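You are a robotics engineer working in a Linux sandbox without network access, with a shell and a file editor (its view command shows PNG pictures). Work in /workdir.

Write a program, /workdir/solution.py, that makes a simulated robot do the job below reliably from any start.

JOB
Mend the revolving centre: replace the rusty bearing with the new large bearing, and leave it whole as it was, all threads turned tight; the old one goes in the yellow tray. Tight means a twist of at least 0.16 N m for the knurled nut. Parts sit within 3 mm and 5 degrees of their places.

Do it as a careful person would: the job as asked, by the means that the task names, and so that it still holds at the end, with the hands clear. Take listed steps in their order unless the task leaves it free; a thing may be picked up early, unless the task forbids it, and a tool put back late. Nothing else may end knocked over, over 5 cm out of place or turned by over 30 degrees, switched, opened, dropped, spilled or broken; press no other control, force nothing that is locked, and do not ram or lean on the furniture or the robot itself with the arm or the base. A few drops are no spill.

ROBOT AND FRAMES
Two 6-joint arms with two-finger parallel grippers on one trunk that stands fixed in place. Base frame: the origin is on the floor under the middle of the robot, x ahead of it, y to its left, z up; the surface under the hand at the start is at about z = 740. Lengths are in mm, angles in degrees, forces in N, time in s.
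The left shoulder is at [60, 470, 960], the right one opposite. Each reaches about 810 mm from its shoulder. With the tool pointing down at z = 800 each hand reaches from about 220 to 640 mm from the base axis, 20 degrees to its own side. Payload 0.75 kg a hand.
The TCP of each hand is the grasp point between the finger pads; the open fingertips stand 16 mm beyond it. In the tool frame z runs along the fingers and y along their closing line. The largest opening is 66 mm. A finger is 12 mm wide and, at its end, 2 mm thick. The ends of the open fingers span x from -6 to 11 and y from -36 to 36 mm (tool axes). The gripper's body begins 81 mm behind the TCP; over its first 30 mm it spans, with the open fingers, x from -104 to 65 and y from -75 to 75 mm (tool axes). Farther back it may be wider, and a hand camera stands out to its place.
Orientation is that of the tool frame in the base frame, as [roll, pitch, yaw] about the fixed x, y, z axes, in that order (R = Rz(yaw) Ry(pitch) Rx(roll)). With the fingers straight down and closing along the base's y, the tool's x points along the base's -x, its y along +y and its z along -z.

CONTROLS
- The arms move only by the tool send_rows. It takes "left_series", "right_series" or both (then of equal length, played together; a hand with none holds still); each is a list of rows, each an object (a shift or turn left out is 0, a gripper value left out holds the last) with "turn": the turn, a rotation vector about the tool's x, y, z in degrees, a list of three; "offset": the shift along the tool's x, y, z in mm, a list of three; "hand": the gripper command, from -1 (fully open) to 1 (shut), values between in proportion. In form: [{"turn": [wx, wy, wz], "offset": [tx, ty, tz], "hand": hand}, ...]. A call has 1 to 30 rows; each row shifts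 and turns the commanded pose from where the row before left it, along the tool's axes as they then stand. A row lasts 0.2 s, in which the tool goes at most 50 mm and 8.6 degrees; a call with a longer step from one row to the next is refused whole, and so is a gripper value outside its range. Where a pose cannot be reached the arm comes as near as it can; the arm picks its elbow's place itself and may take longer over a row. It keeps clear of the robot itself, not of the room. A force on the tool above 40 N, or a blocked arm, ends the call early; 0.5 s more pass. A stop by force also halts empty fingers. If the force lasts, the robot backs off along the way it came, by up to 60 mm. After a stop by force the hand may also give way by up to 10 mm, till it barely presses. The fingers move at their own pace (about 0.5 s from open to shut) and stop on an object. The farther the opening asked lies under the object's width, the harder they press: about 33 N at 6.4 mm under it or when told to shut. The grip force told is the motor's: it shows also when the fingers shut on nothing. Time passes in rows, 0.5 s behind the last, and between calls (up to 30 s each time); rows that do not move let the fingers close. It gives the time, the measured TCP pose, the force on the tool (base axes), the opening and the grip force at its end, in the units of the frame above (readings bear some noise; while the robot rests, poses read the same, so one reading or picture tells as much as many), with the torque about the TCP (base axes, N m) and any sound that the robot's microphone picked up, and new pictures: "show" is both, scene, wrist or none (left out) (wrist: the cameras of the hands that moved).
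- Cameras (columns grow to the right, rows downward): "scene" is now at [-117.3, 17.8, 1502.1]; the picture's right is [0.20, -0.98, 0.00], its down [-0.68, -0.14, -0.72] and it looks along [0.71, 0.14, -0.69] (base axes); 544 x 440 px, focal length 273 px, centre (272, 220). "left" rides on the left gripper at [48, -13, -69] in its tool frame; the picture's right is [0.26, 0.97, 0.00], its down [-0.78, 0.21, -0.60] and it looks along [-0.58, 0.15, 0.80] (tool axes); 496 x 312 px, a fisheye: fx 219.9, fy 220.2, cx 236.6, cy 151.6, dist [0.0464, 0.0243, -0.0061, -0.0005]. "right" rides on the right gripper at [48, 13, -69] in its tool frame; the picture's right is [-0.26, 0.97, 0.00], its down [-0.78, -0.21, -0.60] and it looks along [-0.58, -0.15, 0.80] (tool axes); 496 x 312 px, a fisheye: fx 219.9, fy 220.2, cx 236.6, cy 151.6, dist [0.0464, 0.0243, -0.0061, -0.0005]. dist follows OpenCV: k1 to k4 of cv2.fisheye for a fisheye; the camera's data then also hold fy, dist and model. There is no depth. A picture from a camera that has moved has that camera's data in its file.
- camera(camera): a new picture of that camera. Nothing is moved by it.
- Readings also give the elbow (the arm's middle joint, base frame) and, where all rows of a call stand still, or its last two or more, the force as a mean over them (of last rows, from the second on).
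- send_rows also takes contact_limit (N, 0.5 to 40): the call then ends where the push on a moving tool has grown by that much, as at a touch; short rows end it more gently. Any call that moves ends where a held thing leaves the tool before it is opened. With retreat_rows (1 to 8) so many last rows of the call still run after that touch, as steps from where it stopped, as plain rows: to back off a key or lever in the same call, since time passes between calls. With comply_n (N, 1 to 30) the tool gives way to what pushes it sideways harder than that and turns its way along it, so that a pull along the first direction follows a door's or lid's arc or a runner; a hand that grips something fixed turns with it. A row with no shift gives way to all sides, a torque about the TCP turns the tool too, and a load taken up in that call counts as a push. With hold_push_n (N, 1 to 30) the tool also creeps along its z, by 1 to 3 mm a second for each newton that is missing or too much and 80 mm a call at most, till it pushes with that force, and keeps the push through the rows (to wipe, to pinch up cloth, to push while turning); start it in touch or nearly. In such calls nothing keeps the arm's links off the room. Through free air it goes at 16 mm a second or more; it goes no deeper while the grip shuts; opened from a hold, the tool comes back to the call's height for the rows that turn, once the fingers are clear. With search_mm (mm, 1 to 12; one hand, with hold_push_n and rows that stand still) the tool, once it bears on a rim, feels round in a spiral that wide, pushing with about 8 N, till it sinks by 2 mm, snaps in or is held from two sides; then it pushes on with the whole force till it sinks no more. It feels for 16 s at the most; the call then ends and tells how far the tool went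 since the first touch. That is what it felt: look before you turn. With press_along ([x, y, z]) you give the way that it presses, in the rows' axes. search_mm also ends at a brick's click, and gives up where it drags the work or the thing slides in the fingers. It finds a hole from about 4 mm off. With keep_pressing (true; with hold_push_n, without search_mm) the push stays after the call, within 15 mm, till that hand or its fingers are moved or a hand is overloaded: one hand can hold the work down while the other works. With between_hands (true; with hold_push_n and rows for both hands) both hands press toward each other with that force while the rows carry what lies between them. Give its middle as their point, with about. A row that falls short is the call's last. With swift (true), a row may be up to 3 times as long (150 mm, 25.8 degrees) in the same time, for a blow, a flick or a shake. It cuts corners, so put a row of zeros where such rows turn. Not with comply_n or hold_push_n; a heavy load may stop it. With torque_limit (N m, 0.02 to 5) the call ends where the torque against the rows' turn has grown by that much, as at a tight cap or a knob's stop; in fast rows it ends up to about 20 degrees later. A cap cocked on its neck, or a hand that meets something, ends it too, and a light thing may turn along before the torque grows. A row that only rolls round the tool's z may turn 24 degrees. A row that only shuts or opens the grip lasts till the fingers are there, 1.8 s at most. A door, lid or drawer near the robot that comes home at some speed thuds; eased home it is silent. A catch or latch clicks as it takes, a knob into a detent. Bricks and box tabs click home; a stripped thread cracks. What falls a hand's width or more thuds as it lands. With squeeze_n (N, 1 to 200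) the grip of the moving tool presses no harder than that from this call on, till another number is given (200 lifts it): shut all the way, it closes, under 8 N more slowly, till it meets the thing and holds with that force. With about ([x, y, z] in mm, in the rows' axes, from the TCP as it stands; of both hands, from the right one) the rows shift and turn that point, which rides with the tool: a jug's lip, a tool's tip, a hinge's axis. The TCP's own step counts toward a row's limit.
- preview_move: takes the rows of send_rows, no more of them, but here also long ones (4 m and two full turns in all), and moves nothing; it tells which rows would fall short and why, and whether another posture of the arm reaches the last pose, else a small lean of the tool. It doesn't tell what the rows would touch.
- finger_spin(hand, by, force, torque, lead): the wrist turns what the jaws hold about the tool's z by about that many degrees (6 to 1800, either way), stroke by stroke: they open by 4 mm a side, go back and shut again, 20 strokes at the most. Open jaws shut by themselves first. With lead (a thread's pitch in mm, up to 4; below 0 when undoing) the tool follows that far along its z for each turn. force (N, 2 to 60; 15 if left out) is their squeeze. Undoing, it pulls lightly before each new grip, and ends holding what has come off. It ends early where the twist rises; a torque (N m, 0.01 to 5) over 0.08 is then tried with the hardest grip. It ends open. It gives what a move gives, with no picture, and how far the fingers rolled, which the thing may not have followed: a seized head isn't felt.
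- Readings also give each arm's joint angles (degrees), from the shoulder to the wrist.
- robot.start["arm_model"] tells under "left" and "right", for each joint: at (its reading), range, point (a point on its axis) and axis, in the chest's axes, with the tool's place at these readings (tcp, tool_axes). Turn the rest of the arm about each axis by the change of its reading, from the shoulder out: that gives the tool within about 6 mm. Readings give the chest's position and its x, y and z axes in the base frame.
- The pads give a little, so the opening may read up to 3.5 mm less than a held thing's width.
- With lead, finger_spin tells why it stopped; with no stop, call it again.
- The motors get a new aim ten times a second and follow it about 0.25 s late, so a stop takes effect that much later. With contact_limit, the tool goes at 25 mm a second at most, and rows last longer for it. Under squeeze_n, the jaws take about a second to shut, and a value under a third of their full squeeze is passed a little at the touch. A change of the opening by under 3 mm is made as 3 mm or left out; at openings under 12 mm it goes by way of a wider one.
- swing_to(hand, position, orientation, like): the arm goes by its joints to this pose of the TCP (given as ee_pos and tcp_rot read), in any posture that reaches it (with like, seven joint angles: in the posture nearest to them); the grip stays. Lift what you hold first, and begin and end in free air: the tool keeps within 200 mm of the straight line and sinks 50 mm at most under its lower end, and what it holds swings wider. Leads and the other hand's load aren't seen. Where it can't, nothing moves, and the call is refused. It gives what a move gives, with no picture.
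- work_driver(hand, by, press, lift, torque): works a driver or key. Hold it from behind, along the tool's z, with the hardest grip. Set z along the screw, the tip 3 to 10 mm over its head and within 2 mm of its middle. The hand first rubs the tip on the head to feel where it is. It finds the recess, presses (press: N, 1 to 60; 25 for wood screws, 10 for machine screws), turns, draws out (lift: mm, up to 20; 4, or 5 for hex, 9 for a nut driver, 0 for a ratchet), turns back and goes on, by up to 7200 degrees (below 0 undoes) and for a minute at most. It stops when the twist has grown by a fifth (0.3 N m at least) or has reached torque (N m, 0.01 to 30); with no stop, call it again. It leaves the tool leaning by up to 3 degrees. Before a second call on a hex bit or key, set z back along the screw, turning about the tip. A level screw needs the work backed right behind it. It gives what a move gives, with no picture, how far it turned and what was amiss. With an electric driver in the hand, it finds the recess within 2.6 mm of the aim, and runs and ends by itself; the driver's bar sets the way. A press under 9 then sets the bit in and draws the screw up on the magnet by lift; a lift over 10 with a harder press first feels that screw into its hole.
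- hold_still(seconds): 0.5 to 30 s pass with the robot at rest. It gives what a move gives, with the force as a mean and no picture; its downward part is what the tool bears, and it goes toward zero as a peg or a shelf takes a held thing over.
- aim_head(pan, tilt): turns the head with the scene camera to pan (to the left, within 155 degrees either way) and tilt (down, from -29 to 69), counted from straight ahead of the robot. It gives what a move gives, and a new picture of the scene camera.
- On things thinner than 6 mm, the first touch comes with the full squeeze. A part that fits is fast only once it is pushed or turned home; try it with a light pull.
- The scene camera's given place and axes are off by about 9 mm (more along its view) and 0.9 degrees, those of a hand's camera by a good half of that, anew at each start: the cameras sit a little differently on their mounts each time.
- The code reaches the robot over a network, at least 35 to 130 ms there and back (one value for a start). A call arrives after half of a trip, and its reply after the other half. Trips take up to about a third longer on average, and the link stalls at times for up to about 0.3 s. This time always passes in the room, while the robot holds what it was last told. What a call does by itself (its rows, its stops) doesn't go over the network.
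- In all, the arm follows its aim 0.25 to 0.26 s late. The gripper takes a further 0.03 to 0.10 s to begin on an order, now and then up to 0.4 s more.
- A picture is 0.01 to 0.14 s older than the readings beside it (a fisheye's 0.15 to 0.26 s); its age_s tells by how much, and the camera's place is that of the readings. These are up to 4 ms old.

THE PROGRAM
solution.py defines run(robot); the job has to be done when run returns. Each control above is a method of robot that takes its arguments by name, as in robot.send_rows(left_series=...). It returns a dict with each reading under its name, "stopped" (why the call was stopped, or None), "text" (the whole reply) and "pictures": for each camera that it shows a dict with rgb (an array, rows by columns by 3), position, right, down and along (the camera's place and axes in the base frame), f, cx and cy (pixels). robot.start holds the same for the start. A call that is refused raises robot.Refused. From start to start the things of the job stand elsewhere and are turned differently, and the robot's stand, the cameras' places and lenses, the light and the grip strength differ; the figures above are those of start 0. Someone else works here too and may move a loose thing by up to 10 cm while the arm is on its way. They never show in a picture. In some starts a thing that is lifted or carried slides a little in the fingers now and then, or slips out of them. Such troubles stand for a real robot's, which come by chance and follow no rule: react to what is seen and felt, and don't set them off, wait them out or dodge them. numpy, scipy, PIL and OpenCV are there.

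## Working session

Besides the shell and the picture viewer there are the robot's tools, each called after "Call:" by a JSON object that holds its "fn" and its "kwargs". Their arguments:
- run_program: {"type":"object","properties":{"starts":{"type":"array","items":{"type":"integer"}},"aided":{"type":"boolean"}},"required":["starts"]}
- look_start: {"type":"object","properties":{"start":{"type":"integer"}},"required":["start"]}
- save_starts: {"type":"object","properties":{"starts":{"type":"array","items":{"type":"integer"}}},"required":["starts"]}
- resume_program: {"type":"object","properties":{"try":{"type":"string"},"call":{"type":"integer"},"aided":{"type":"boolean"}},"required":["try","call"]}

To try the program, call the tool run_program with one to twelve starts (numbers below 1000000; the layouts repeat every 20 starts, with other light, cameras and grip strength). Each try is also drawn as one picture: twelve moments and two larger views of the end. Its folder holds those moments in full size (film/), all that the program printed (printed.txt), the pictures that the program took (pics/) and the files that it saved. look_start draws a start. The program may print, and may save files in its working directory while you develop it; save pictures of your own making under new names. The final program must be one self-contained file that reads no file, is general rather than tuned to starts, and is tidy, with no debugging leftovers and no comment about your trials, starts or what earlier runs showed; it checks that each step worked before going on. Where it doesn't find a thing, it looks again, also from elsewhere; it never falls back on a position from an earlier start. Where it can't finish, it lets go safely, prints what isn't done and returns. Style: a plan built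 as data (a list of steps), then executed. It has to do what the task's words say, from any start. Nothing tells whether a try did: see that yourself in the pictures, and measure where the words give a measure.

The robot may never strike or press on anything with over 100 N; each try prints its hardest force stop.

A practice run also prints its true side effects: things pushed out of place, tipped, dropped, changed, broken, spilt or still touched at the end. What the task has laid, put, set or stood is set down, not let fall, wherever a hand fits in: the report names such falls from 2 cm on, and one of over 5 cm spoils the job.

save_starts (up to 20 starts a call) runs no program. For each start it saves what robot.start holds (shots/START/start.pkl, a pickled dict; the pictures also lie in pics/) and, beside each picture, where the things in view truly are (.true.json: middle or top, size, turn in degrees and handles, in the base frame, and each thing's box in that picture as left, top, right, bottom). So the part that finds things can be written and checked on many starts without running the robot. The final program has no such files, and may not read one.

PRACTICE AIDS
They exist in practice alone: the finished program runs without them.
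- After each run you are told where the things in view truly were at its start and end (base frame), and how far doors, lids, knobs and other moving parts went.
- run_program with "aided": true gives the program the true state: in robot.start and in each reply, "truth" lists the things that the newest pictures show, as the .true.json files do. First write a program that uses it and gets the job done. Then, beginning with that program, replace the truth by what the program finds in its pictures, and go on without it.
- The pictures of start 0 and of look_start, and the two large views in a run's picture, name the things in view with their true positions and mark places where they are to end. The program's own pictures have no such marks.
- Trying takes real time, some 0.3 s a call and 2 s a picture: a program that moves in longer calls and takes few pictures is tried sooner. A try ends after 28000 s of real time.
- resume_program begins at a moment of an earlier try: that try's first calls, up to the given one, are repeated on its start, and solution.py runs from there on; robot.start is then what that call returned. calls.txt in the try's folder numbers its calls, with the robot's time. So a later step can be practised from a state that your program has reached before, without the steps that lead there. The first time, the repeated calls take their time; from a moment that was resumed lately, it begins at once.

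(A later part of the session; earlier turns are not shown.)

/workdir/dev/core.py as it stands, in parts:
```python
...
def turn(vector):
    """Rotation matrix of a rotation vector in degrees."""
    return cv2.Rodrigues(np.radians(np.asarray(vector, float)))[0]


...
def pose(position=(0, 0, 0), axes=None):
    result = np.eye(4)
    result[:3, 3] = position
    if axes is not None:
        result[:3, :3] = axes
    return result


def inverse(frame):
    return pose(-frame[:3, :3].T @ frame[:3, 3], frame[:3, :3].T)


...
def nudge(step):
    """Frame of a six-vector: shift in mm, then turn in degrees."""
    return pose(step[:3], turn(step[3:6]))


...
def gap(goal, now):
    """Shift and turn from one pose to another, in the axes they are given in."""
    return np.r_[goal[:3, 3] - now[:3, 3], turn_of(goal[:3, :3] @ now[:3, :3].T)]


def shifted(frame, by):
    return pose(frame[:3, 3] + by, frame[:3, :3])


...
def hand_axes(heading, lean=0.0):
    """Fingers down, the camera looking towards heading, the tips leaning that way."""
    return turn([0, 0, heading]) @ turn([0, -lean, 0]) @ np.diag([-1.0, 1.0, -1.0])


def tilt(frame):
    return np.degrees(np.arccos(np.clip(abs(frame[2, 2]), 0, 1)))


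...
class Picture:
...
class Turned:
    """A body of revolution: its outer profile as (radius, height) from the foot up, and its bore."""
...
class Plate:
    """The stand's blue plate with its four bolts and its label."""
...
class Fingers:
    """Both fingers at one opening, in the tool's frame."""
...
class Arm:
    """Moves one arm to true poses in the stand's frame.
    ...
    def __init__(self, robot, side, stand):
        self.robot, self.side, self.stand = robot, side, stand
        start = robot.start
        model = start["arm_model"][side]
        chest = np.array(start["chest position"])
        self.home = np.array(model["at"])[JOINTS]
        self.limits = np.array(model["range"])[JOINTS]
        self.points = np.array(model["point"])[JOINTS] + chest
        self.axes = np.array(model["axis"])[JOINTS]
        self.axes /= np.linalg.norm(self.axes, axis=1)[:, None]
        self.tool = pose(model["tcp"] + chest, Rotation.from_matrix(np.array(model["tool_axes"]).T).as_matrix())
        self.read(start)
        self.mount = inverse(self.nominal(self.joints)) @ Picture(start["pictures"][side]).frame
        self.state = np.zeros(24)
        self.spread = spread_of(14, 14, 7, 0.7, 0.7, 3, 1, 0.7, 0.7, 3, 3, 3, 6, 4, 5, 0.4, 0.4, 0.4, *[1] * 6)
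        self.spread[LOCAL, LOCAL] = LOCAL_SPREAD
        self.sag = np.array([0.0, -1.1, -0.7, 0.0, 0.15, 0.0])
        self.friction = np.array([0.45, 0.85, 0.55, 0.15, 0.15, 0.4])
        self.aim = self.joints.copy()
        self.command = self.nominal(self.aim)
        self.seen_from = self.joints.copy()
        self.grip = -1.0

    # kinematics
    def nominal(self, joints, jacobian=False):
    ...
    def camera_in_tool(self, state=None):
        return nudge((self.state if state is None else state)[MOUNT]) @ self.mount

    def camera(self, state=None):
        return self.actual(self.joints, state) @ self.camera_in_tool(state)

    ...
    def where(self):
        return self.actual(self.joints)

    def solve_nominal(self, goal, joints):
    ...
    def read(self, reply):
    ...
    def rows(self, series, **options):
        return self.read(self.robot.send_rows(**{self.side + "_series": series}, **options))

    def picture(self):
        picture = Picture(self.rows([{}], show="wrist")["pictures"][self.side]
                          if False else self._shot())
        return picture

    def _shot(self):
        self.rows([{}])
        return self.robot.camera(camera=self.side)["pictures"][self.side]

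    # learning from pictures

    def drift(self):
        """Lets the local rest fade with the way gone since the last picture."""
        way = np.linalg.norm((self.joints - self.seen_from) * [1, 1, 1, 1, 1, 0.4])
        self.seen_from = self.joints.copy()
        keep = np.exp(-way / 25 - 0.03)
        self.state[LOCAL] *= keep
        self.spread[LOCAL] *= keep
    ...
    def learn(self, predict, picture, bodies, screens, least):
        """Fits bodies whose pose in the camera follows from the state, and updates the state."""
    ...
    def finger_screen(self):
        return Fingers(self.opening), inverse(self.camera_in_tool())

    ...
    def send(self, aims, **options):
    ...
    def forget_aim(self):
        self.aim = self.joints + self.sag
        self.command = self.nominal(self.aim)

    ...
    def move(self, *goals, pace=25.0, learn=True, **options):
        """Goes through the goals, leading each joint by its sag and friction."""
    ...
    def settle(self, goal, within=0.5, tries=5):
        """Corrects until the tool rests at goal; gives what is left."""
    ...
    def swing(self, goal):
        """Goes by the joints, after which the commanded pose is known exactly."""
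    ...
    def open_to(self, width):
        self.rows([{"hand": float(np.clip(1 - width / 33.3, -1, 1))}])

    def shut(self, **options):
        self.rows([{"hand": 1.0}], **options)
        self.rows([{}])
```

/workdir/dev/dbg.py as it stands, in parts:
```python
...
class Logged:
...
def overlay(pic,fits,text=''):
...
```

```bash
cd /workdir; cat dev/dbg.py dev/exp1.py dev/build.sh dev/mont.py; cat runs/005_start1/printed.txt; ls runs/005_start1
```

```text
# ---- DEBUG
import pickle
np.set_printoptions(precision=2,suppress=True,linewidth=170)
class Logged:
    def __init__(s,robot): s._r=robot;s.start=robot.start;s.Refused=robot.Refused;s.log=[];s.shots=[];s.n=0;s.truth={}
    def __getattr__(s,name):
        f=getattr(s._r,name)
        def g(**k):
            r=f(**k);s.n+=name!='preview_move'
            if r.get('truth'): s.truth={t['name']:t for t in r['truth']}
            s.log.append((name,k,{a:b for a,b in r.items() if a!='pictures'}));return r
        return g
def overlay(pic,fits,text=''):
    im=cv2.resize(pic.rgb,None,fx=2,fy=2,interpolation=cv2.INTER_CUBIC)
    for fit,found in fits:
        e=fit.visible(found.frame)
        if len(e)==0: continue
        uv,_=fit.pixels(found.frame,e);t,n,w=fit.match(found.frame,e,2);ok=(np.abs(((t-uv)*n).sum(1))<1)&(w>0)
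        for p,o in zip(uv,ok): cv2.circle(im,(int((p[0]*2+.5)*16),int((p[1]*2+.5)*16)),14,(0,255,0) if o else (255,0,0),-1,cv2.LINE_AA,4)
        text+=' %.2f/%d'%(found.share,found.weight)
    cv2.putText(im,text,(130,18),0,.55,(255,255,255),3);cv2.putText(im,text,(130,18),0,.55,(0,0,0),1)
    return im

POST=Turned([(20,11),(20,46),(11,46),(11,65)],outlined=False)
CONE=Turned([(27.1,0),(27.1,25.8),(14.3,48)],rings=[(27.1,0),(27.1,25.8)])
COLLAR=Turned([(13.6,0),(13.6,10)],rings=[(13.6,0)])
NUT=Turned([(13.85,0),(13.85,14)],bore=5.3,rings=[(13.85,.5),(13.85,14),(5.3,14)])
def run(robot):
    robot=Logged(robot)
    try: main(robot)
    finally: pickle.dump(dict(log=robot.log,shots=robot.shots,start=robot.start),open('log.pkl','wb'))
def main(robot):
    C=[np.array(t['centre']) for t in robot.start['truth'] if t['name']=='knurled nut'][0]
    stand=pose([C[0],C[1],740])
    A=Arm(robot,'left',stand);B=Arm(robot,'right',stand)
    B.swing(pose([250-C[0],-350-C[1],300],hand_axes(30)))
    hd=np.degrees(np.arctan2(C[1]-470,C[0]-60))
    bodies=[(Plate(),pose()),(POST,pose()),(CONE,pose([0,0,65])),(COLLAR,pose([0,0,113])),(NUT,pose([0,0,124]))]
    def look(tag,fingers=False):
        p=A.picture();A.drift();fits=[]
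        if fingers:
            A.learn(lambda s:inverse(A.camera_in_tool(s)),p,[(Fingers(A.opening),pose())],(),.5);fits.append(A.last_fit)
        w=A.where
        f=A.learn(lambda s:inverse(A.camera(s)),p,bodies,[A.finger_screen()],.45);fits.append(A.last_fit)
        print(robot.n,tag,'share %.2f'%f.share,'jump',gap(A.where,w),'at',A.where[:3,3],'tilt %.2f'%tilt(A.where))
        robot.shots.append(dict(tag=tag,rgb=p.rgb,cam=A.camera(),tool=A.where,opening=A.opening,truth=robot.truth))
        cv2.imwrite('v%02d.jpg'%len(robot.shots),overlay(p,fits,tag)[:,:,::-1])
    def P(h,d,z,lean=0): return pose(turn([0,0,h])@[-d,0,z],hand_axes(h,lean))
    A.swing(P(hd,60,220));look('a',True)
    A.open_to(45)
    A.move(P(hd+45,40,190));look('b',True)
    A.move(P(hd-30,40,190));look('c',True)
    A.move(P(hd,0,170));print(A.settle(P(hd,0,170)),A.settled);look('d')
    print(A.state,A.sag,A.friction)
    A.move(P(hd,0,155),pace=8);print(A.settle(P(hd,0,155)),A.settled);look('e')
    A.move(P(hd,0,141.5),pace=5);print(A.settle(P(hd,0,141.5)),A.settled);look('f')
    A.shut();print('open',A.opening,A.force,A.where[:3,3]);look('shut')
    for i in range(6):
        r=A.read(robot.finger_spin(hand='left',by=-360,lead=-1.5,force=25,torque=0.5));A.forget_aim()
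        print([l for l in r['text'].split('\n') if not l.startswith(('right','chest','head','left_e','left_tcp'))]);look('spin');print(robot.truth.get('knurled nut'))
        if A.opening<29: break
    A.move(shifted(A.where,[0,0,25]),pace=5);look('up');print(robot.truth.get('knurled nut'))
#!/bin/bash
cd /workdir; cat "$@" > solution.py; python3 -m py_compile solution.py
import sys
from PIL import Image, ImageDraw
def mont(files,out,cols=2,scale=1.0,rot=0,crop=None):
    ims=[]
    for f in files:
        m=Image.open(f).convert('RGB')
        if crop: m=m.crop(crop)
        if rot: m=m.rotate(rot,expand=True)
        m=m.resize((int(m.width*scale),int(m.height*scale)),Image.BICUBIC)
        ImageDraw.Draw(m).text((4,4),'/'.join(f.split('/')[-3::2]),fill=(255,255,0))
        ims.append(m)
    w=max(m.width for m in ims);h=max(m.height for m in ims)
    rows=(len(ims)+cols-1)//cols
    W=Image.new('RGB',(w*cols,h*rows))
    for i,m in enumerate(ims): W.paste(m,((i%cols)*w,(i//cols)*h))
    W.save(out)
if __name__=='__main__':
    import argparse
    a=argparse.ArgumentParser();a.add_argument('files',nargs='+');a.add_argument('-o',default='/workdir/pics/m.png');a.add_argument('-c',type=int,default=2);a.add_argument('-s',type=float,default=1);a.add_argument('-r',type=int,default=0);a.add_argument('--crop',type=int,nargs=4)
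    a=a.parse_args();mont(a.files,a.o,a.c,a.s,a.r,a.crop)
4 a share 0.86 jump [ 2.98  6.61  0.75  5.02  0.94 -4.74] at [-46.48  43.67 224.26] tilt 5.16
8 b share 0.87 jump [ 1.91  0.31  0.01  0.02 -0.05 -0.11] at [-38.31  -5.92 188.46] tilt 0.16
11 c share 0.79 jump [-0.18 -0.02 -0.14  0.   -0.   -0.  ] at [-15.2   38.24 190.26] tilt 0.33
[-0.1  -0.09  0.77 -0.13 -0.29 -0.29] 1
15 d share 0.85 jump [-0.21 -0.42 -0.62  0.01  0.03 -0.04] at [ -0.32  -0.01 169.03] tilt 0.18
[-5.76  7.78 -1.04 -0.3  -0.15  0.71  0.22  0.14  0.14 -3.3   3.3  -3.49 -4.69 -0.1  -0.91 -0.04 -0.11  0.2  -0.04 -0.19  0.3   0.02  0.    0.01] [-0.03 -1.47 -0.34  0.01 -0.08  0.06] [0.37 0.82 0.56 0.12 0.14 0.42]
[-0.28  0.13  0.43 -0.04 -0.06  0.14] 2
20 e share 0.84 jump [ 0.34  0.    0.04 -0.01 -0.   -0.01] at [  0.91  -0.81 154.  ] tilt 0.01
[ 1.16 -1.21 -0.56 -0.37 -0.27 -0.34] 5
28 f share 0.82 jump [ 0.09 -0.26 -0.24 -0.   -0.   -0.03] at [ -1.43   0.33 142.9 ] tilt 0.35
open 26.4 [ 5.21 -3.07 -0.01] [ -0.96   0.78 142.97]
32 shut share 0.81 jump [ 0.02 -0.03 -0.11 -0.   -0.   -0.01] at [ -0.92   0.73 142.9 ] tilt 0.24
['clock: 79.4', 'left_ft_force: [-0.9, -0.7, -0.1]', 'left_mean force: [-0.56, 0.32, -0.33]', 'left_moment: [-0.01, -0.03, 0.01]', 'left_opening: 41.1', 'left_grip_force: 0.0', 'left_joint angles: [37.6, 37.4, 0.0, 67.3, 3.7, 70.9, 69.8]', 'fingers rolled: -360.0', 'strokes: 5']
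35 spin share 0.83 jump [-0.12 -0.13 -1.13  0.11 -0.01 -0.01] at [ -1.52  -0.22 143.73] tilt 0.47
{'name': 'knurled nut', 'centre': [480.0, 140.0, 873.0], 'size': [28.0, 28.0, 14.0], 'yaw': -93.0, 'tilt': 0, 'foot_top_z': [866.0, 880.0]}
['clock: 143.2', 'left_ft_force: [-1.1, 0.8, -0.5]', 'left_mean force: [-0.45, 0.35, 0.09]', 'left_moment: [-0.02, -0.04, -0.01]', 'left_opening: 63.1', 'left_grip_force: 0.1', 'left_joint angles: [37.4, 37.6, 0.0, 66.4, 4.1, 71.8, 124.5]', 'fingers rolled: -360.0', 'strokes: 5']
38 spin share 0.75 jump [-0.17  0.02 -1.2   0.1   0.08 -0.03] at [ -0.56  -0.71 146.45] tilt 0.54
{'name': 'knurled nut', 'centre': [480.0, 140.0, 874.0], 'size': [28.0, 28.0, 14.0], 'yaw': -96.0, 'tilt': 0, 'foot_top_z': [867.0, 881.0]}
['clock: 195.9', 'left_ft_force: [-1.8, 0.8, -0.2]', 'left_mean force: [-0.94, 0.38, -0.25]', 'left_moment: [-0.04, -0.06, 0.01]', 'left_opening: 42.0', 'left_grip_force: 0.0', 'left_joint angles: [37.6, 37.6, 0.0, 65.7, 3.3, 73.0, 147.9]', 'fingers rolled: -360.0', 'strokes: 5']
41 spin share 0.67 jump [ 0.07 -0.27 -0.77  0.05  0.06 -0.04] at [ -0.47   0.33 149.41] tilt 0.48
{'name': 'knurled nut', 'centre': [480.0, 140.0, 876.0], 'size': [28.0, 28.0, 14.0], 'yaw': -99.0, 'tilt': 0, 'foot_top_z': [869.0, 883.0]}
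['clock: 235.4', 'left_ft_force: [-0.7, 0.9, 0.1]', 'left_mean force: [-1.08, 0.73, -0.44]', 'left_moment: [0.01, -0.03, -0.01]', 'left_opening: 62.9', 'left_grip_force: 0.1', 'left_joint angles: [37.6, 37.8, 0.0, 65.2, 3.4, 73.5, 146.6]', 'fingers rolled: -360.0', 'strokes: 3']
44 spin share 0.66 jump [-0.07  0.2   0.36  0.01 -0.01  0.02] at [ -0.46   0.17 150.24] tilt 0.67
{'name': 'knurled nut', 'centre': [480.0, 140.0, 877.0], 'size': [28.0, 28.0, 14.0], 'yaw': -98.0, 'tilt': 0, 'foot_top_z': [870.0, 884.0]}
['clock: 318.2', 'left_ft_force: [1.9, -1.4, 0.9]', 'left_mean force: [2.3, -1.69, 0.85]', 'left_moment: [0.0, 0.06, -0.02]', 'left_opening: 66.0', 'left_grip_force: 0.0', 'left_joint angles: [37.0, 39.1, 0.0, 61.9, 3.7, 75.2, 38.8]', 'fingers rolled: -237.0', 'strokes: 4']
47 spin share 0.69 jump [ 0.08  0.28  0.15 -0.01  0.   -0.01] at [  8.13  -0.92 156.65] tilt 0.29
{'name': 'knurled nut', 'centre': [480.0, 140.0, 878.0], 'size': [28.0, 28.0, 14.0], 'yaw': 158.0, 'tilt': 0, 'foot_top_z': [871.0, 885.0]}
['clock: 387.4', 'left_ft_force: [1.4, -0.7, 0.4]', 'left_mean force: [0.53, -0.43, 0.31]', 'left_moment: [-0.03, 0.06, 0.0]', 'left_opening: 66.0', 'left_grip_force: 0.1', 'left_joint angles: [37.5, 38.8, 0.0, 63.7, 4.3, 73.9, 147.1]', 'fingers rolled: -153.0', 'strokes: 4']
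50 spin share 0.70 jump [-0.36  0.11 -0.07  0.01 -0.05  0.  ] at [  0.82  -4.06 149.73] tilt 0.94
{'name': 'knurled nut', 'centre': [480.0, 140.0, 879.0], 'size': [28.0, 28.0, 14.0], 'yaw': -36.0, 'tilt': 0, 'foot_top_z': [872.0, 886.0]}
53 up share 0.71 jump [-0.12  0.09  0.05  0.   -0.    0.01] at [  1.57  -3.75 174.15] tilt 0.69
{'name': 'knurled nut', 'centre': [480.0, 140.0, 879.0], 'size': [28.0, 28.0, 14.0], 'yaw': -36.0, 'tilt': 0, 'foot_top_z': [872.0, 886.0]}
calls.txt
film
film.png
log.pkl
pics
printed.txt
solution.py
v01.jpg
v02.jpg
v03.jpg
v04.jpg
v05.jpg
v06.jpg
v07.jpg
v08.jpg
v09.jpg
v10.jpg
v11.jpg
v12.jpg
v13.jpg
v14.jpg
```

```bash
cd /workdir; python3 dev/mont.py runs/005_start1/v0{4,6,7,8}.jpg runs/005_start1/v1{2,4}.jpg -c 2 -s 0.9 -o pics/m.png; cat runs/005_start1/calls.txt | cut -c1-150 | tail -30; ls runs/005_start1/film
```

```text
24 28.2 s send_rows
25 29.2 s send_rows
26 30.3 s send_rows
27 31.1 s send_rows
28 31.2 s camera
29 32.3 s send_rows
30 33.1 s send_rows
31 33.9 s send_rows
32 34.0 s camera
33 79.4 s finger_spin
34 80.2 s send_rows
35 80.4 s camera
36 143.2 s finger_spin
37 144.0 s send_rows
38 144.1 s camera
39 195.9 s finger_spin
40 196.7 s send_rows
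41 196.9 s camera
42 235.4 s finger_spin
43 236.2 s send_rows
44 236.3 s camera
45 318.2 s finger_spin
46 319.1 s send_rows
47 319.2 s camera
48 387.4 s finger_spin
49 388.2 s send_rows
50 388.3 s camera
51 390.6 s send_rows
52 391.4 s send_rows
53 391.5 s camera
00_0s.png
01_6s.png
02_14s.png
03_19s.png
04_25s.png
05_30s.png
06_143s.png
07_196s.png
08_235s.png
09_318s.png
10_387s.png
11_392s.png
```

View /workdir/pics/m.png

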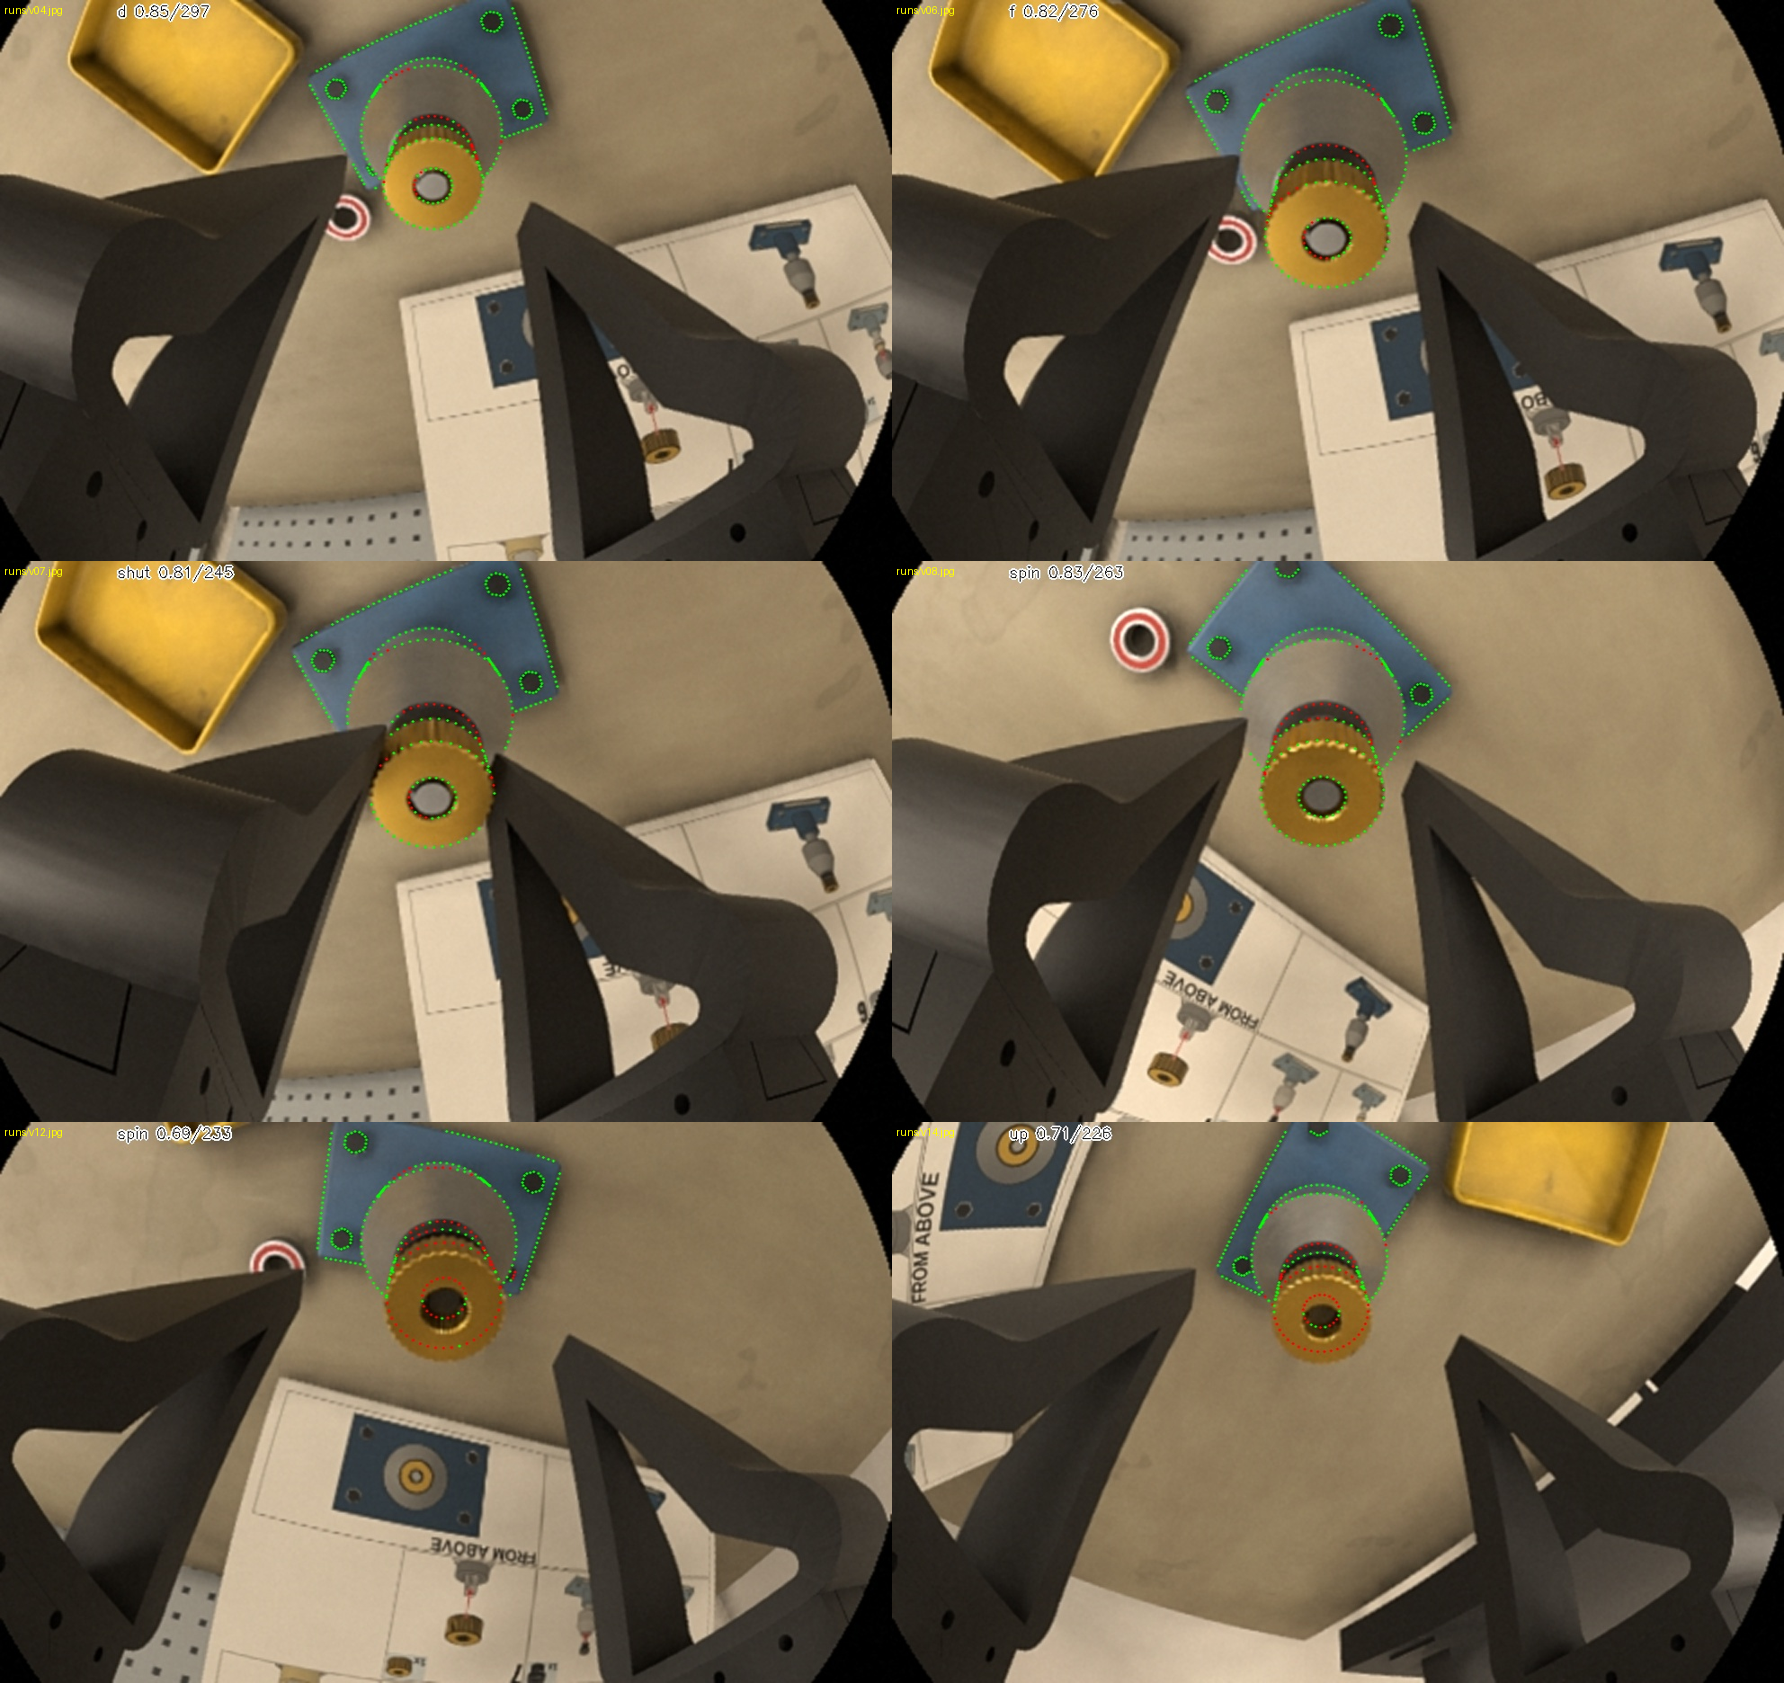

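View /workdir/runs/005_start1/film.png

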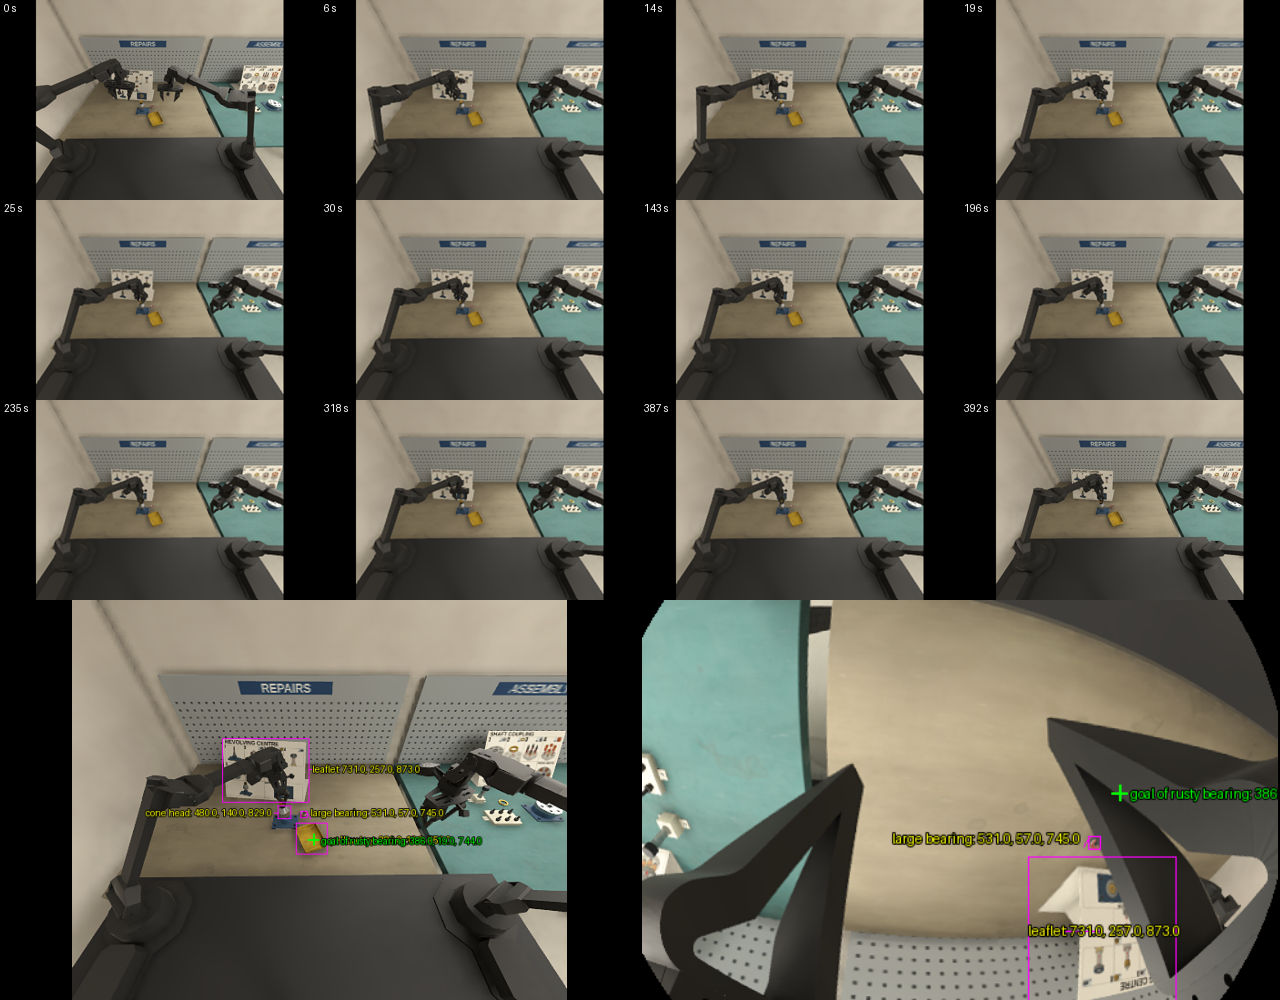

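```bash
cd /workdir; cat > dev/an3.py <<'E'
import pickle,sys,numpy as np
sys.path.insert(0,'dev')
from core import *
np.set_printoptions(precision=2,suppress=True,linewidth=200)
d=pickle.load(open(sys.argv[1],'rb'))
class R: start=d['start']
A=Arm(R,'left',pose())
cmd=A.command.copy();q=A.joints.copy()
for i,(n,k,r) in enumerate(d['log']):
    if n=='swing_to' and k['hand']=='left':
        cmd=pose(k['position'],Rotation.from_euler('xyz',k['orientation'],degrees=True).as_matrix())
    elif n=='send_rows' and 'left_series' in k:
        for row in k['left_series']: cmd=cmd@nudge(np.r_[row.get('offset',[0,0,0]),row.get('turn',[0,0,0])])
    else: continue
    A.read(r);qc=A.solve_nominal(cmd,A.joints)
    print(i+1,len(k.get('left_series',[])),'%.1f'%r['clock'],'q',A.joints,'e',qc-A.joints,'dq',A.joints-q,'F',A.force);q=A.joints.copy()
    if i>32: break
E
python3 dev/an3.py runs/005_start1/log.pkl
```

```text
2 0 3.4 q [38.38 23.71 75.35 -0.1  81.06  0.31] e [-0.22 -0.35 -1.16  0.1  -0.22 -0.35] dq [-11.13  21.09  -6.74  -0.1  -15.41 -48.98] F [-4.8  3.2 -0.6]
3 1 4.2 q [38.38 23.97 75.   -0.11 81.06  0.19] e [-0.22 -0.61 -0.81  0.11 -0.22 -0.23] dq [ 0.    0.26 -0.35 -0.01  0.   -0.12] F [-3.82  2.83 -1.08]
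5 1 5.7 q [38.34 24.   74.95  0.01 81.05  0.2 ] e [-0.17 -0.64 -0.76 -0.01 -0.21 -0.24] dq [-0.04  0.03 -0.05  0.12 -0.02  0.01] F [-3.63  2.37 -0.93]
6 12 8.7 q [40.83 30.31 71.31  3.51 74.41 51.71] e [ 0.35 -0.33 -1.41  0.03  0.36  0.49] dq [ 2.49  6.3  -3.63  3.5  -6.64 51.51] F [-3.2  2.9 -0.1]
7 1 9.5 q [40.84 30.3  71.3   3.51 74.4  51.71] e [ 0.34 -0.33 -1.39  0.02  0.37  0.49] dq [ 0.01 -0.   -0.01  0.01 -0.01  0.  ] F [-2.68  2.68  0.02]
9 18 14.0 q [ 35.22  28.63  73.79   3.31  74.09 -28.7 ] e [-0.4  -1.99 -0.06  0.   -0.27 -0.28] dq [ -5.62  -1.68   2.49  -0.2   -0.32 -80.41] F [ 3.3 -3.4 -0.3]
10 1 14.8 q [ 35.22  28.62  73.79   3.31  74.09 -28.7 ] e [-0.4  -1.98 -0.07  0.01 -0.27 -0.28] dq [-0.01 -0.    0.   -0.    0.   -0.  ] F [ 3.25 -2.4  -0.54]
12 8 17.2 q [37.73 37.3  62.78  3.4  76.39  3.62] e [ 0.27 -0.67 -0.75  0.15 -0.2   0.58] dq [  2.51   8.68 -11.01   0.09   2.3   32.31] F [-5.5  3.3 -0.8]
13 2 18.3 q [37.55 37.24 62.99  3.52 76.28  3.99] e [-0.37 -2.36  0.37  0.03 -0.46  0.2 ] dq [-0.18 -0.06  0.2   0.11 -0.11  0.38] F [ 5.3 -4.1 -0.5]
14 1 19.1 q [37.54 36.99 63.35  3.52 75.97  4.01] e [-0.36 -2.11  0.    0.03 -0.16  0.18] dq [-0.01 -0.25  0.37  0.   -0.31  0.01] F [ 4.82 -4.07  0.13]
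16 4 20.7 q [37.55 37.39 65.39  3.31 73.3   4.09] e [-0.37 -0.43 -0.18  0.02  0.05  0.1 ] dq [ 0.01  0.4   2.04 -0.21 -2.67  0.08] F [-0.2 -0.3  1.5]
17 2 21.7 q [37.52 37.48 65.38  3.49 73.59  4.  ] e [-0.34 -0.36 -1.38  0.05  0.07 -0.6 ] dq [-0.03  0.1  -0.01  0.18  0.29 -0.09] F [-4.2  3.6 -0.1]
18 2 22.6 q [37.55 37.75 64.81  3.42 73.67  3.61] e [ 0.35 -0.54 -1.04 -0.09 -0.01 -0.21] dq [ 0.03  0.27 -0.58 -0.07  0.08 -0.39] F [-3.8  4.3 -0.9]
19 1 23.4 q [37.6  37.89 64.69  3.41 73.6   3.6 ] e [ 0.3  -0.68 -0.92 -0.07  0.07 -0.2 ] dq [ 0.05  0.14 -0.12 -0.02 -0.08 -0.01] F [-4.7   3.31 -0.14]
21 5 25.2 q [37.66 38.19 66.8   3.38 71.1   3.4 ] e [ 0.24 -0.39 -0.46 -0.05  0.24 -0.01] dq [ 0.06  0.3   2.11 -0.02 -2.5  -0.2 ] F [ 1.2 -0.9  1.2]
22 2 26.2 q [37.43 38.4  66.29  3.4  71.49  3.5 ] e [-0.23 -0.52 -1.09 -0.06  0.11  0.79] dq [-0.23  0.21 -0.51  0.02  0.39  0.1 ] F [-4.3  3.1 -0.3]
23 2 27.2 q [37.72 38.41 66.18  3.41 71.68  4.  ] e [ 0.21 -2.34 -0.06 -0.08 -0.08  0.29] dq [ 0.29  0.   -0.11  0.01  0.19  0.5 ] F [ 3.1 -2.3 -0.9]
24 2 28.2 q [37.6  38.24 66.18  3.4  71.66  4.  ] e [-0.33 -2.25  0.07 -0.07 -0.18  0.29] dq [-0.12 -0.17 -0.   -0.01 -0.02 -0.  ] F [ 5.4 -4.3 -0.6]
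25 2 29.2 q [37.57 38.41 66.38  3.39 71.27  3.98] e [-0.29 -0.6  -0.   -0.05  0.14  0.3 ] dq [-0.03  0.16  0.2  -0.01 -0.39 -0.01] F [ 0.3 -1.1  2.5]
26 2 30.3 q [37.62 38.25 66.39  3.29 71.97  4.19] e [ 0.26 -2.23 -0.02  0.05 -0.38  0.1 ] dq [ 0.04 -0.16  0.01 -0.1   0.7   0.2 ] F [ 3.3 -3.9 -1.3]
27 1 31.1 q [37.69 38.13 66.4   3.29 71.98  4.2 ] e [ 0.18 -2.11 -0.02  0.05 -0.39  0.08] dq [ 0.08 -0.12  0.   -0.    0.01  0.02] F [ 4.44 -3.45 -0.7 ]
29 1 32.3 q [37.67 37.97 66.68  3.18 71.6   4.2 ] e [ 0.21 -1.96 -0.31  0.16 -0.01  0.08] dq [-0.03 -0.16  0.29 -0.11 -0.38 -0.  ] F [ 5.28 -2.95 -0.41]
30 1 33.1 q [37.67 37.95 66.71  3.18 71.59  4.2 ] e [ 0.21 -1.93 -0.33  0.16  0.    0.08] dq [ 0.   -0.03  0.03 -0.   -0.01  0.  ] F [ 5.21 -3.07 -0.01]
31 1 33.9 q [37.67 37.95 66.71  3.18 71.58  4.2 ] e [ 0.21 -1.93 -0.33  0.16  0.01  0.08] dq [ 0.   -0.    0.   -0.   -0.01 -0.  ] F [ 5.19 -2.28 -0.09]
34 1 80.2 q [37.59 37.44 67.31  3.71 70.89 69.81] e [  0.29  -1.42  -0.93  -0.38   0.7  -65.52] dq [-0.08 -0.51  0.6   0.54 -0.69 65.61] F [-0.74  0.47 -0.17]
```

```bash
cd /workdir; python3 - <<'E'
import re
s=open('dev/core.py').read()
a=s.index("    def picture(self):");b=s.index("    # learning from pictures")
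s=s[:a]+'''    def picture(self):
        self.rows([{}])
        return Picture(self.robot.camera(camera=self.side)["pictures"][self.side])

'''+s[b:]
s+='''
    def roll(self, angle, pace=24.0, **options):
        """Turns the last joint alone."""
        count = int(np.ceil(abs(angle) / pace))
        reply = self.rows([{"turn": [0, 0, angle / count]}] * count, **options)
        self.aim = self.aim + [0, 0, 0, 0, 0, angle * self.roll_sign]
        self.command = self.nominal(self.aim)
        if reply["stopped"]:
            self.forget_aim()
        return reply
'''
s=s.replace("        self.grip = -1.0\n","        self.roll_sign = np.sign(self.axes[5] @ self.tool[:3, 2])\n")
open('dev/core.py','w').write(s)
import pickle,numpy as np
st=pickle.load(open('shots/1/start.pkl','rb'))
m=st['arm_model']['left'];print(m['range']);print(np.array(m['axis'])[6]@np.array(m['tool_axes'])[2], np.array(m['point'])[6],m['tcp'])
E
cat > dev/exp2.py <<'E'

POST=Turned([(20,11),(20,46),(11,46),(11,65)],outlined=False)
CONE=Turned([(27.1,0),(27.1,25.8),(14.3,48)],rings=[(27.1,0),(27.1,25.8)])
COLLAR=Turned([(13.6,0),(13.6,10)],rings=[(13.6,0)])
NUT=Turned([(13.85,0),(13.85,14)],bore=5.3,rings=[(13.85,.5),(13.85,14),(5.3,14)])
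def run(robot):
    robot=Logged(robot)
    try: main(robot)
    finally: pickle.dump(dict(log=robot.log,shots=robot.shots,start=robot.start),open('log.pkl','wb'))
def main(robot):
    C=[np.array(t['centre']) for t in robot.start['truth'] if t['name']=='knurled nut'][0]
    stand=pose([C[0],C[1],740])
    A=Arm(robot,'left',stand);B=Arm(robot,'right',stand)
    B.swing(pose([250-C[0],-350-C[1],300],hand_axes(30)))
    hd=np.degrees(np.arctan2(C[1]-470,C[0]-60))
    bodies=[(Plate(),pose()),(POST,pose()),(CONE,pose([0,0,65])),(COLLAR,pose([0,0,113])),(NUT,pose([0,0,124]))]
    def tr(n):
        t=robot.truth.get(n)
        return None if t is None else (np.array(t['centre'])-[C[0],C[1],740],t['size'],t['yaw'],t['tilt'])
    def look(tag,fingers=False,learn=True):
        p=A.picture();A.drift();fits=[]
        if fingers:
            A.learn(lambda s:inverse(A.camera_in_tool(s)),p,[(Fingers(A.opening),pose())],(),.5);fits.append(A.last_fit)
        w=A.where
        if learn:
            f=A.learn(lambda s:inverse(A.camera(s)),p,bodies,[A.finger_screen()],.45);fits.append(A.last_fit)
        print(robot.n,tag,'jump',gap(A.where,w)[:3],'at',A.where[:3,3],'tilt %.2f'%tilt(A.where))
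        robot.shots.append(dict(tag=tag,rgb=p.rgb,cam=A.camera(),tool=A.where,opening=A.opening,truth=robot.truth))
        cv2.imwrite('v%02d.jpg'%len(robot.shots),overlay(p,fits,tag)[:,:,::-1])
    def P(h,d,z,lean=0): return pose(turn([0,0,h])@[-d,0,z],hand_axes(h,lean))
    A.swing(P(hd,60,220));look('a',True)
    A.open_to(45)
    A.move(P(hd+45,40,190));look('b',True)
    A.move(P(hd-30,40,190));look('c',True)
    A.move(P(hd-120,0,170));look('d')
    print(A.joints)
    h0=hd-120
    z=141.5
    for i in range(16):
        A.move(P(h0,0,z),pace=5);left=A.settle(P(h0,0,z),1.0,2)
        A.shut();w0=A.where[:3,3];o=A.opening
        if i==0:
            for k in range(10):
                A.roll(-2*1.0,2);print('  M %.3f e6 %.2f'%(A.moment[2],A.aim[5]-A.joints[5]),end='')
            A.roll(-220)
        else: A.roll(-240)
        w1=A.where[:3,3];m=A.moment[2]
        A.move(shifted(A.where,[0,0,5]),pace=2,learn=False);w2=A.where[:3,3];F=A.force
        print(robot.n,'left',left[:3],'o',o,w0,w1,'M',m,'pull',w2,F)
        if w2[2]-w1[2]>3: break
        A.forget_aim_=None
        A.send([A.joints+A.sag])
        A.open_to(38)
        A.roll(240)
        z+=1.0
        if i%3==0: look('s%d'%i,learn=False);print(tr('knurled nut'))
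    look('off',learn=False);print(tr('knurled nut'))
    A.move(shifted(A.where,[0,0,25]),pace=5);look('up',learn=False);print(tr('knurled nut'))
E
dev/build.sh dev/core.py dev/dbg.py dev/exp2.py
```

```text
[[-175.0, 175.0], [-104.0, 70.0], [0.0, 0.0], [2.0, 178.0], [-175.0, 175.0], [-105.0, 126.0], [-175.0, 175.0]]
-1.00000821 [300.2 189.  219.8] [298.9, 190.4, 124.9]
```

Call:
{"fn": "run_program", "kwargs": {"starts": [1], "aided": true}}

```text
start 1: the program ran to its end; ended at 145 s after 112 calls; force stops 0; side effects: centre nut is still touched; picture: runs/006_start1/film.png
truly, at the start (base frame, mm): large bearing middle [531.0, 57.0, 745.0], turned 49.0 degrees; cone head middle [480.0, 140.0, 829.0], turned -90.0 degrees; flanged collar middle [480.0, 140.0, 852.0], turned -90.0 degrees; knurled nut middle [480.0, 140.0, 871.0], turned -90.0 degrees; scrap tray top [386.0, 19.0, 744.0], turned -157.0 degrees; yellow tray middle [386.0, 19.0, 752.0], turned -157.0 degrees
truly, at the end (base frame, mm): large bearing middle [531.0, 57.0, 745.0], turned 49.0 degrees; cone head middle [480.0, 140.0, 829.0], turned -90.0 degrees; flanged collar middle [480.0, 140.0, 852.0], turned -90.0 degrees; knurled nut middle [480.0, 140.0, 909.0], turned -88.0 degrees; scrap tray top [386.0, 19.0, 744.0], turned -157.0 degrees; yellow tray middle [386.0, 19.0, 752.0], turned -157.0 degrees; leaflet middle [731.0, 257.0, 873.0], turned -96.0 degrees
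4 a jump [2.98 6.61 0.75] at [-46.48  43.67 224.26] tilt 5.16
8 b jump [1.91 0.31 0.01] at [-38.31  -5.92 188.46] tilt 0.16
11 c jump [-0.08 -0.04 -0.24] at [-14.9   38.34 189.83] tilt 0.36
14 d jump [-0.62 -0.26 -0.45] at [ -1.06  -1.73 168.26] tilt 0.38
[  37.74   37.29   62.99    3.49   76.1  -116.21]
  M -0.350 e6 1.12  M -0.360 e6 1.23  M -0.350 e6 0.71  M -0.330 e6 0.71  M -0.330 e6 0.93  M -0.290 e6 0.93  M -0.280 e6 0.43  M -0.200 e6 0.63  M -0.220 e6 0.62  M -0.200 e6 0.7231 left [-0.01  0.47  0.32] o 26.4 [ -0.09   0.48 140.69] [ -0.36  -0.19 141.47] M -0.07 pull [ -0.65  -0.07 142.  ] [ -1.4  -1.6 -11.1]
36 s0 jump [0. 0. 0.] at [ -0.71   0.41 141.81] tilt 0.30
(array([  0.,   0., 132.]), [28.0, 28.0, 14.0], 151.0, 0)
41 left [-0.44 -0.26  0.15] o 26.4 [  0.24   0.37 142.5 ] [ -0.49  -0.4  143.3 ] M -0.1 pull [ -0.78  -0.41 143.51] [  4.   -2.  -11.2]
51 left [-0.92 -0.64 -0.53] o 26.4 [  0.68   0.71 144.13] [ -0.62  -0.87 144.99] M -0.09 pull [ -0.87  -1.03 145.54] [ -1.7   0.1 -15.5]
61 left [ 0.55 -0.27  0.02] o 26.6 [ -0.22   0.37 144.53] [ -0.38   0.56 145.7 ] M -0.09 pull [ -0.81   0.61 145.99] [ -2.2  -0.2 -14. ]
66 s3 jump [0. 0. 0.] at [ -1.31   0.51 146.78] tilt 0.40
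(array([  0.,   0., 135.]), [28.0, 28.0, 14.0], 151.0, 0)
71 left [ 0.55 -0.74  0.23] o 26.6 [ -0.47   0.32 145.25] [ -0.06   0.32 145.9 ] M -0.06 pull [ -0.67   0.44 146.54] [ -1.    1.  -15.3]
79 left [-0.5   0.06  0.11] o 26.4 [  0.53   0.47 146.56] [ -0.6   -0.25 147.39] M -0.08 pull [ -0.81  -0.21 147.68] [ 0.5 -1.3 -8.1]
87 left [-0.64 -0.31 -1.38] o 26.4 [  0.72   0.61 148.82] [ -0.26  -0.77 149.38] M -0.09 pull [ -0.51  -0.52 150.06] [  1.   -1.2 -11.2]
92 s6 jump [0. 0. 0.] at [  0.36  -1.95 151.31] tilt 0.18
(array([  0.,   0., 138.]), [28.0, 28.0, 14.0], 152.0, 0)
99 left [ 1.08 -0.59  1.33] o 26.4 [ -0.94   0.18 147.21] [ -0.09   0.98 147.93] M -0.1 pull [ -0.35   1.09 148.44] [  0.8  -2.1 -10.9]
107 left [-0.38  0.18  0.09] o 26.4 [  0.44   0.11 149.52] [ -0.12  -0.16 150.2 ] M 0.0 pull [  0.19  -0.55 154.28] [-0.1  0.7 -2.2]
109 off jump [0. 0. 0.] at [  0.26  -0.8  154.67] tilt 0.13
(array([  1.,   0., 144.]), [28.0, 28.0, 14.0], -88.0, 0)
112 up jump [0. 0. 0.] at [ -0.01  -0.79 179.53] tilt 0.09
(array([  0.,   0., 169.]), [28.0, 28.0, 14.0], -88.0, 0)
```

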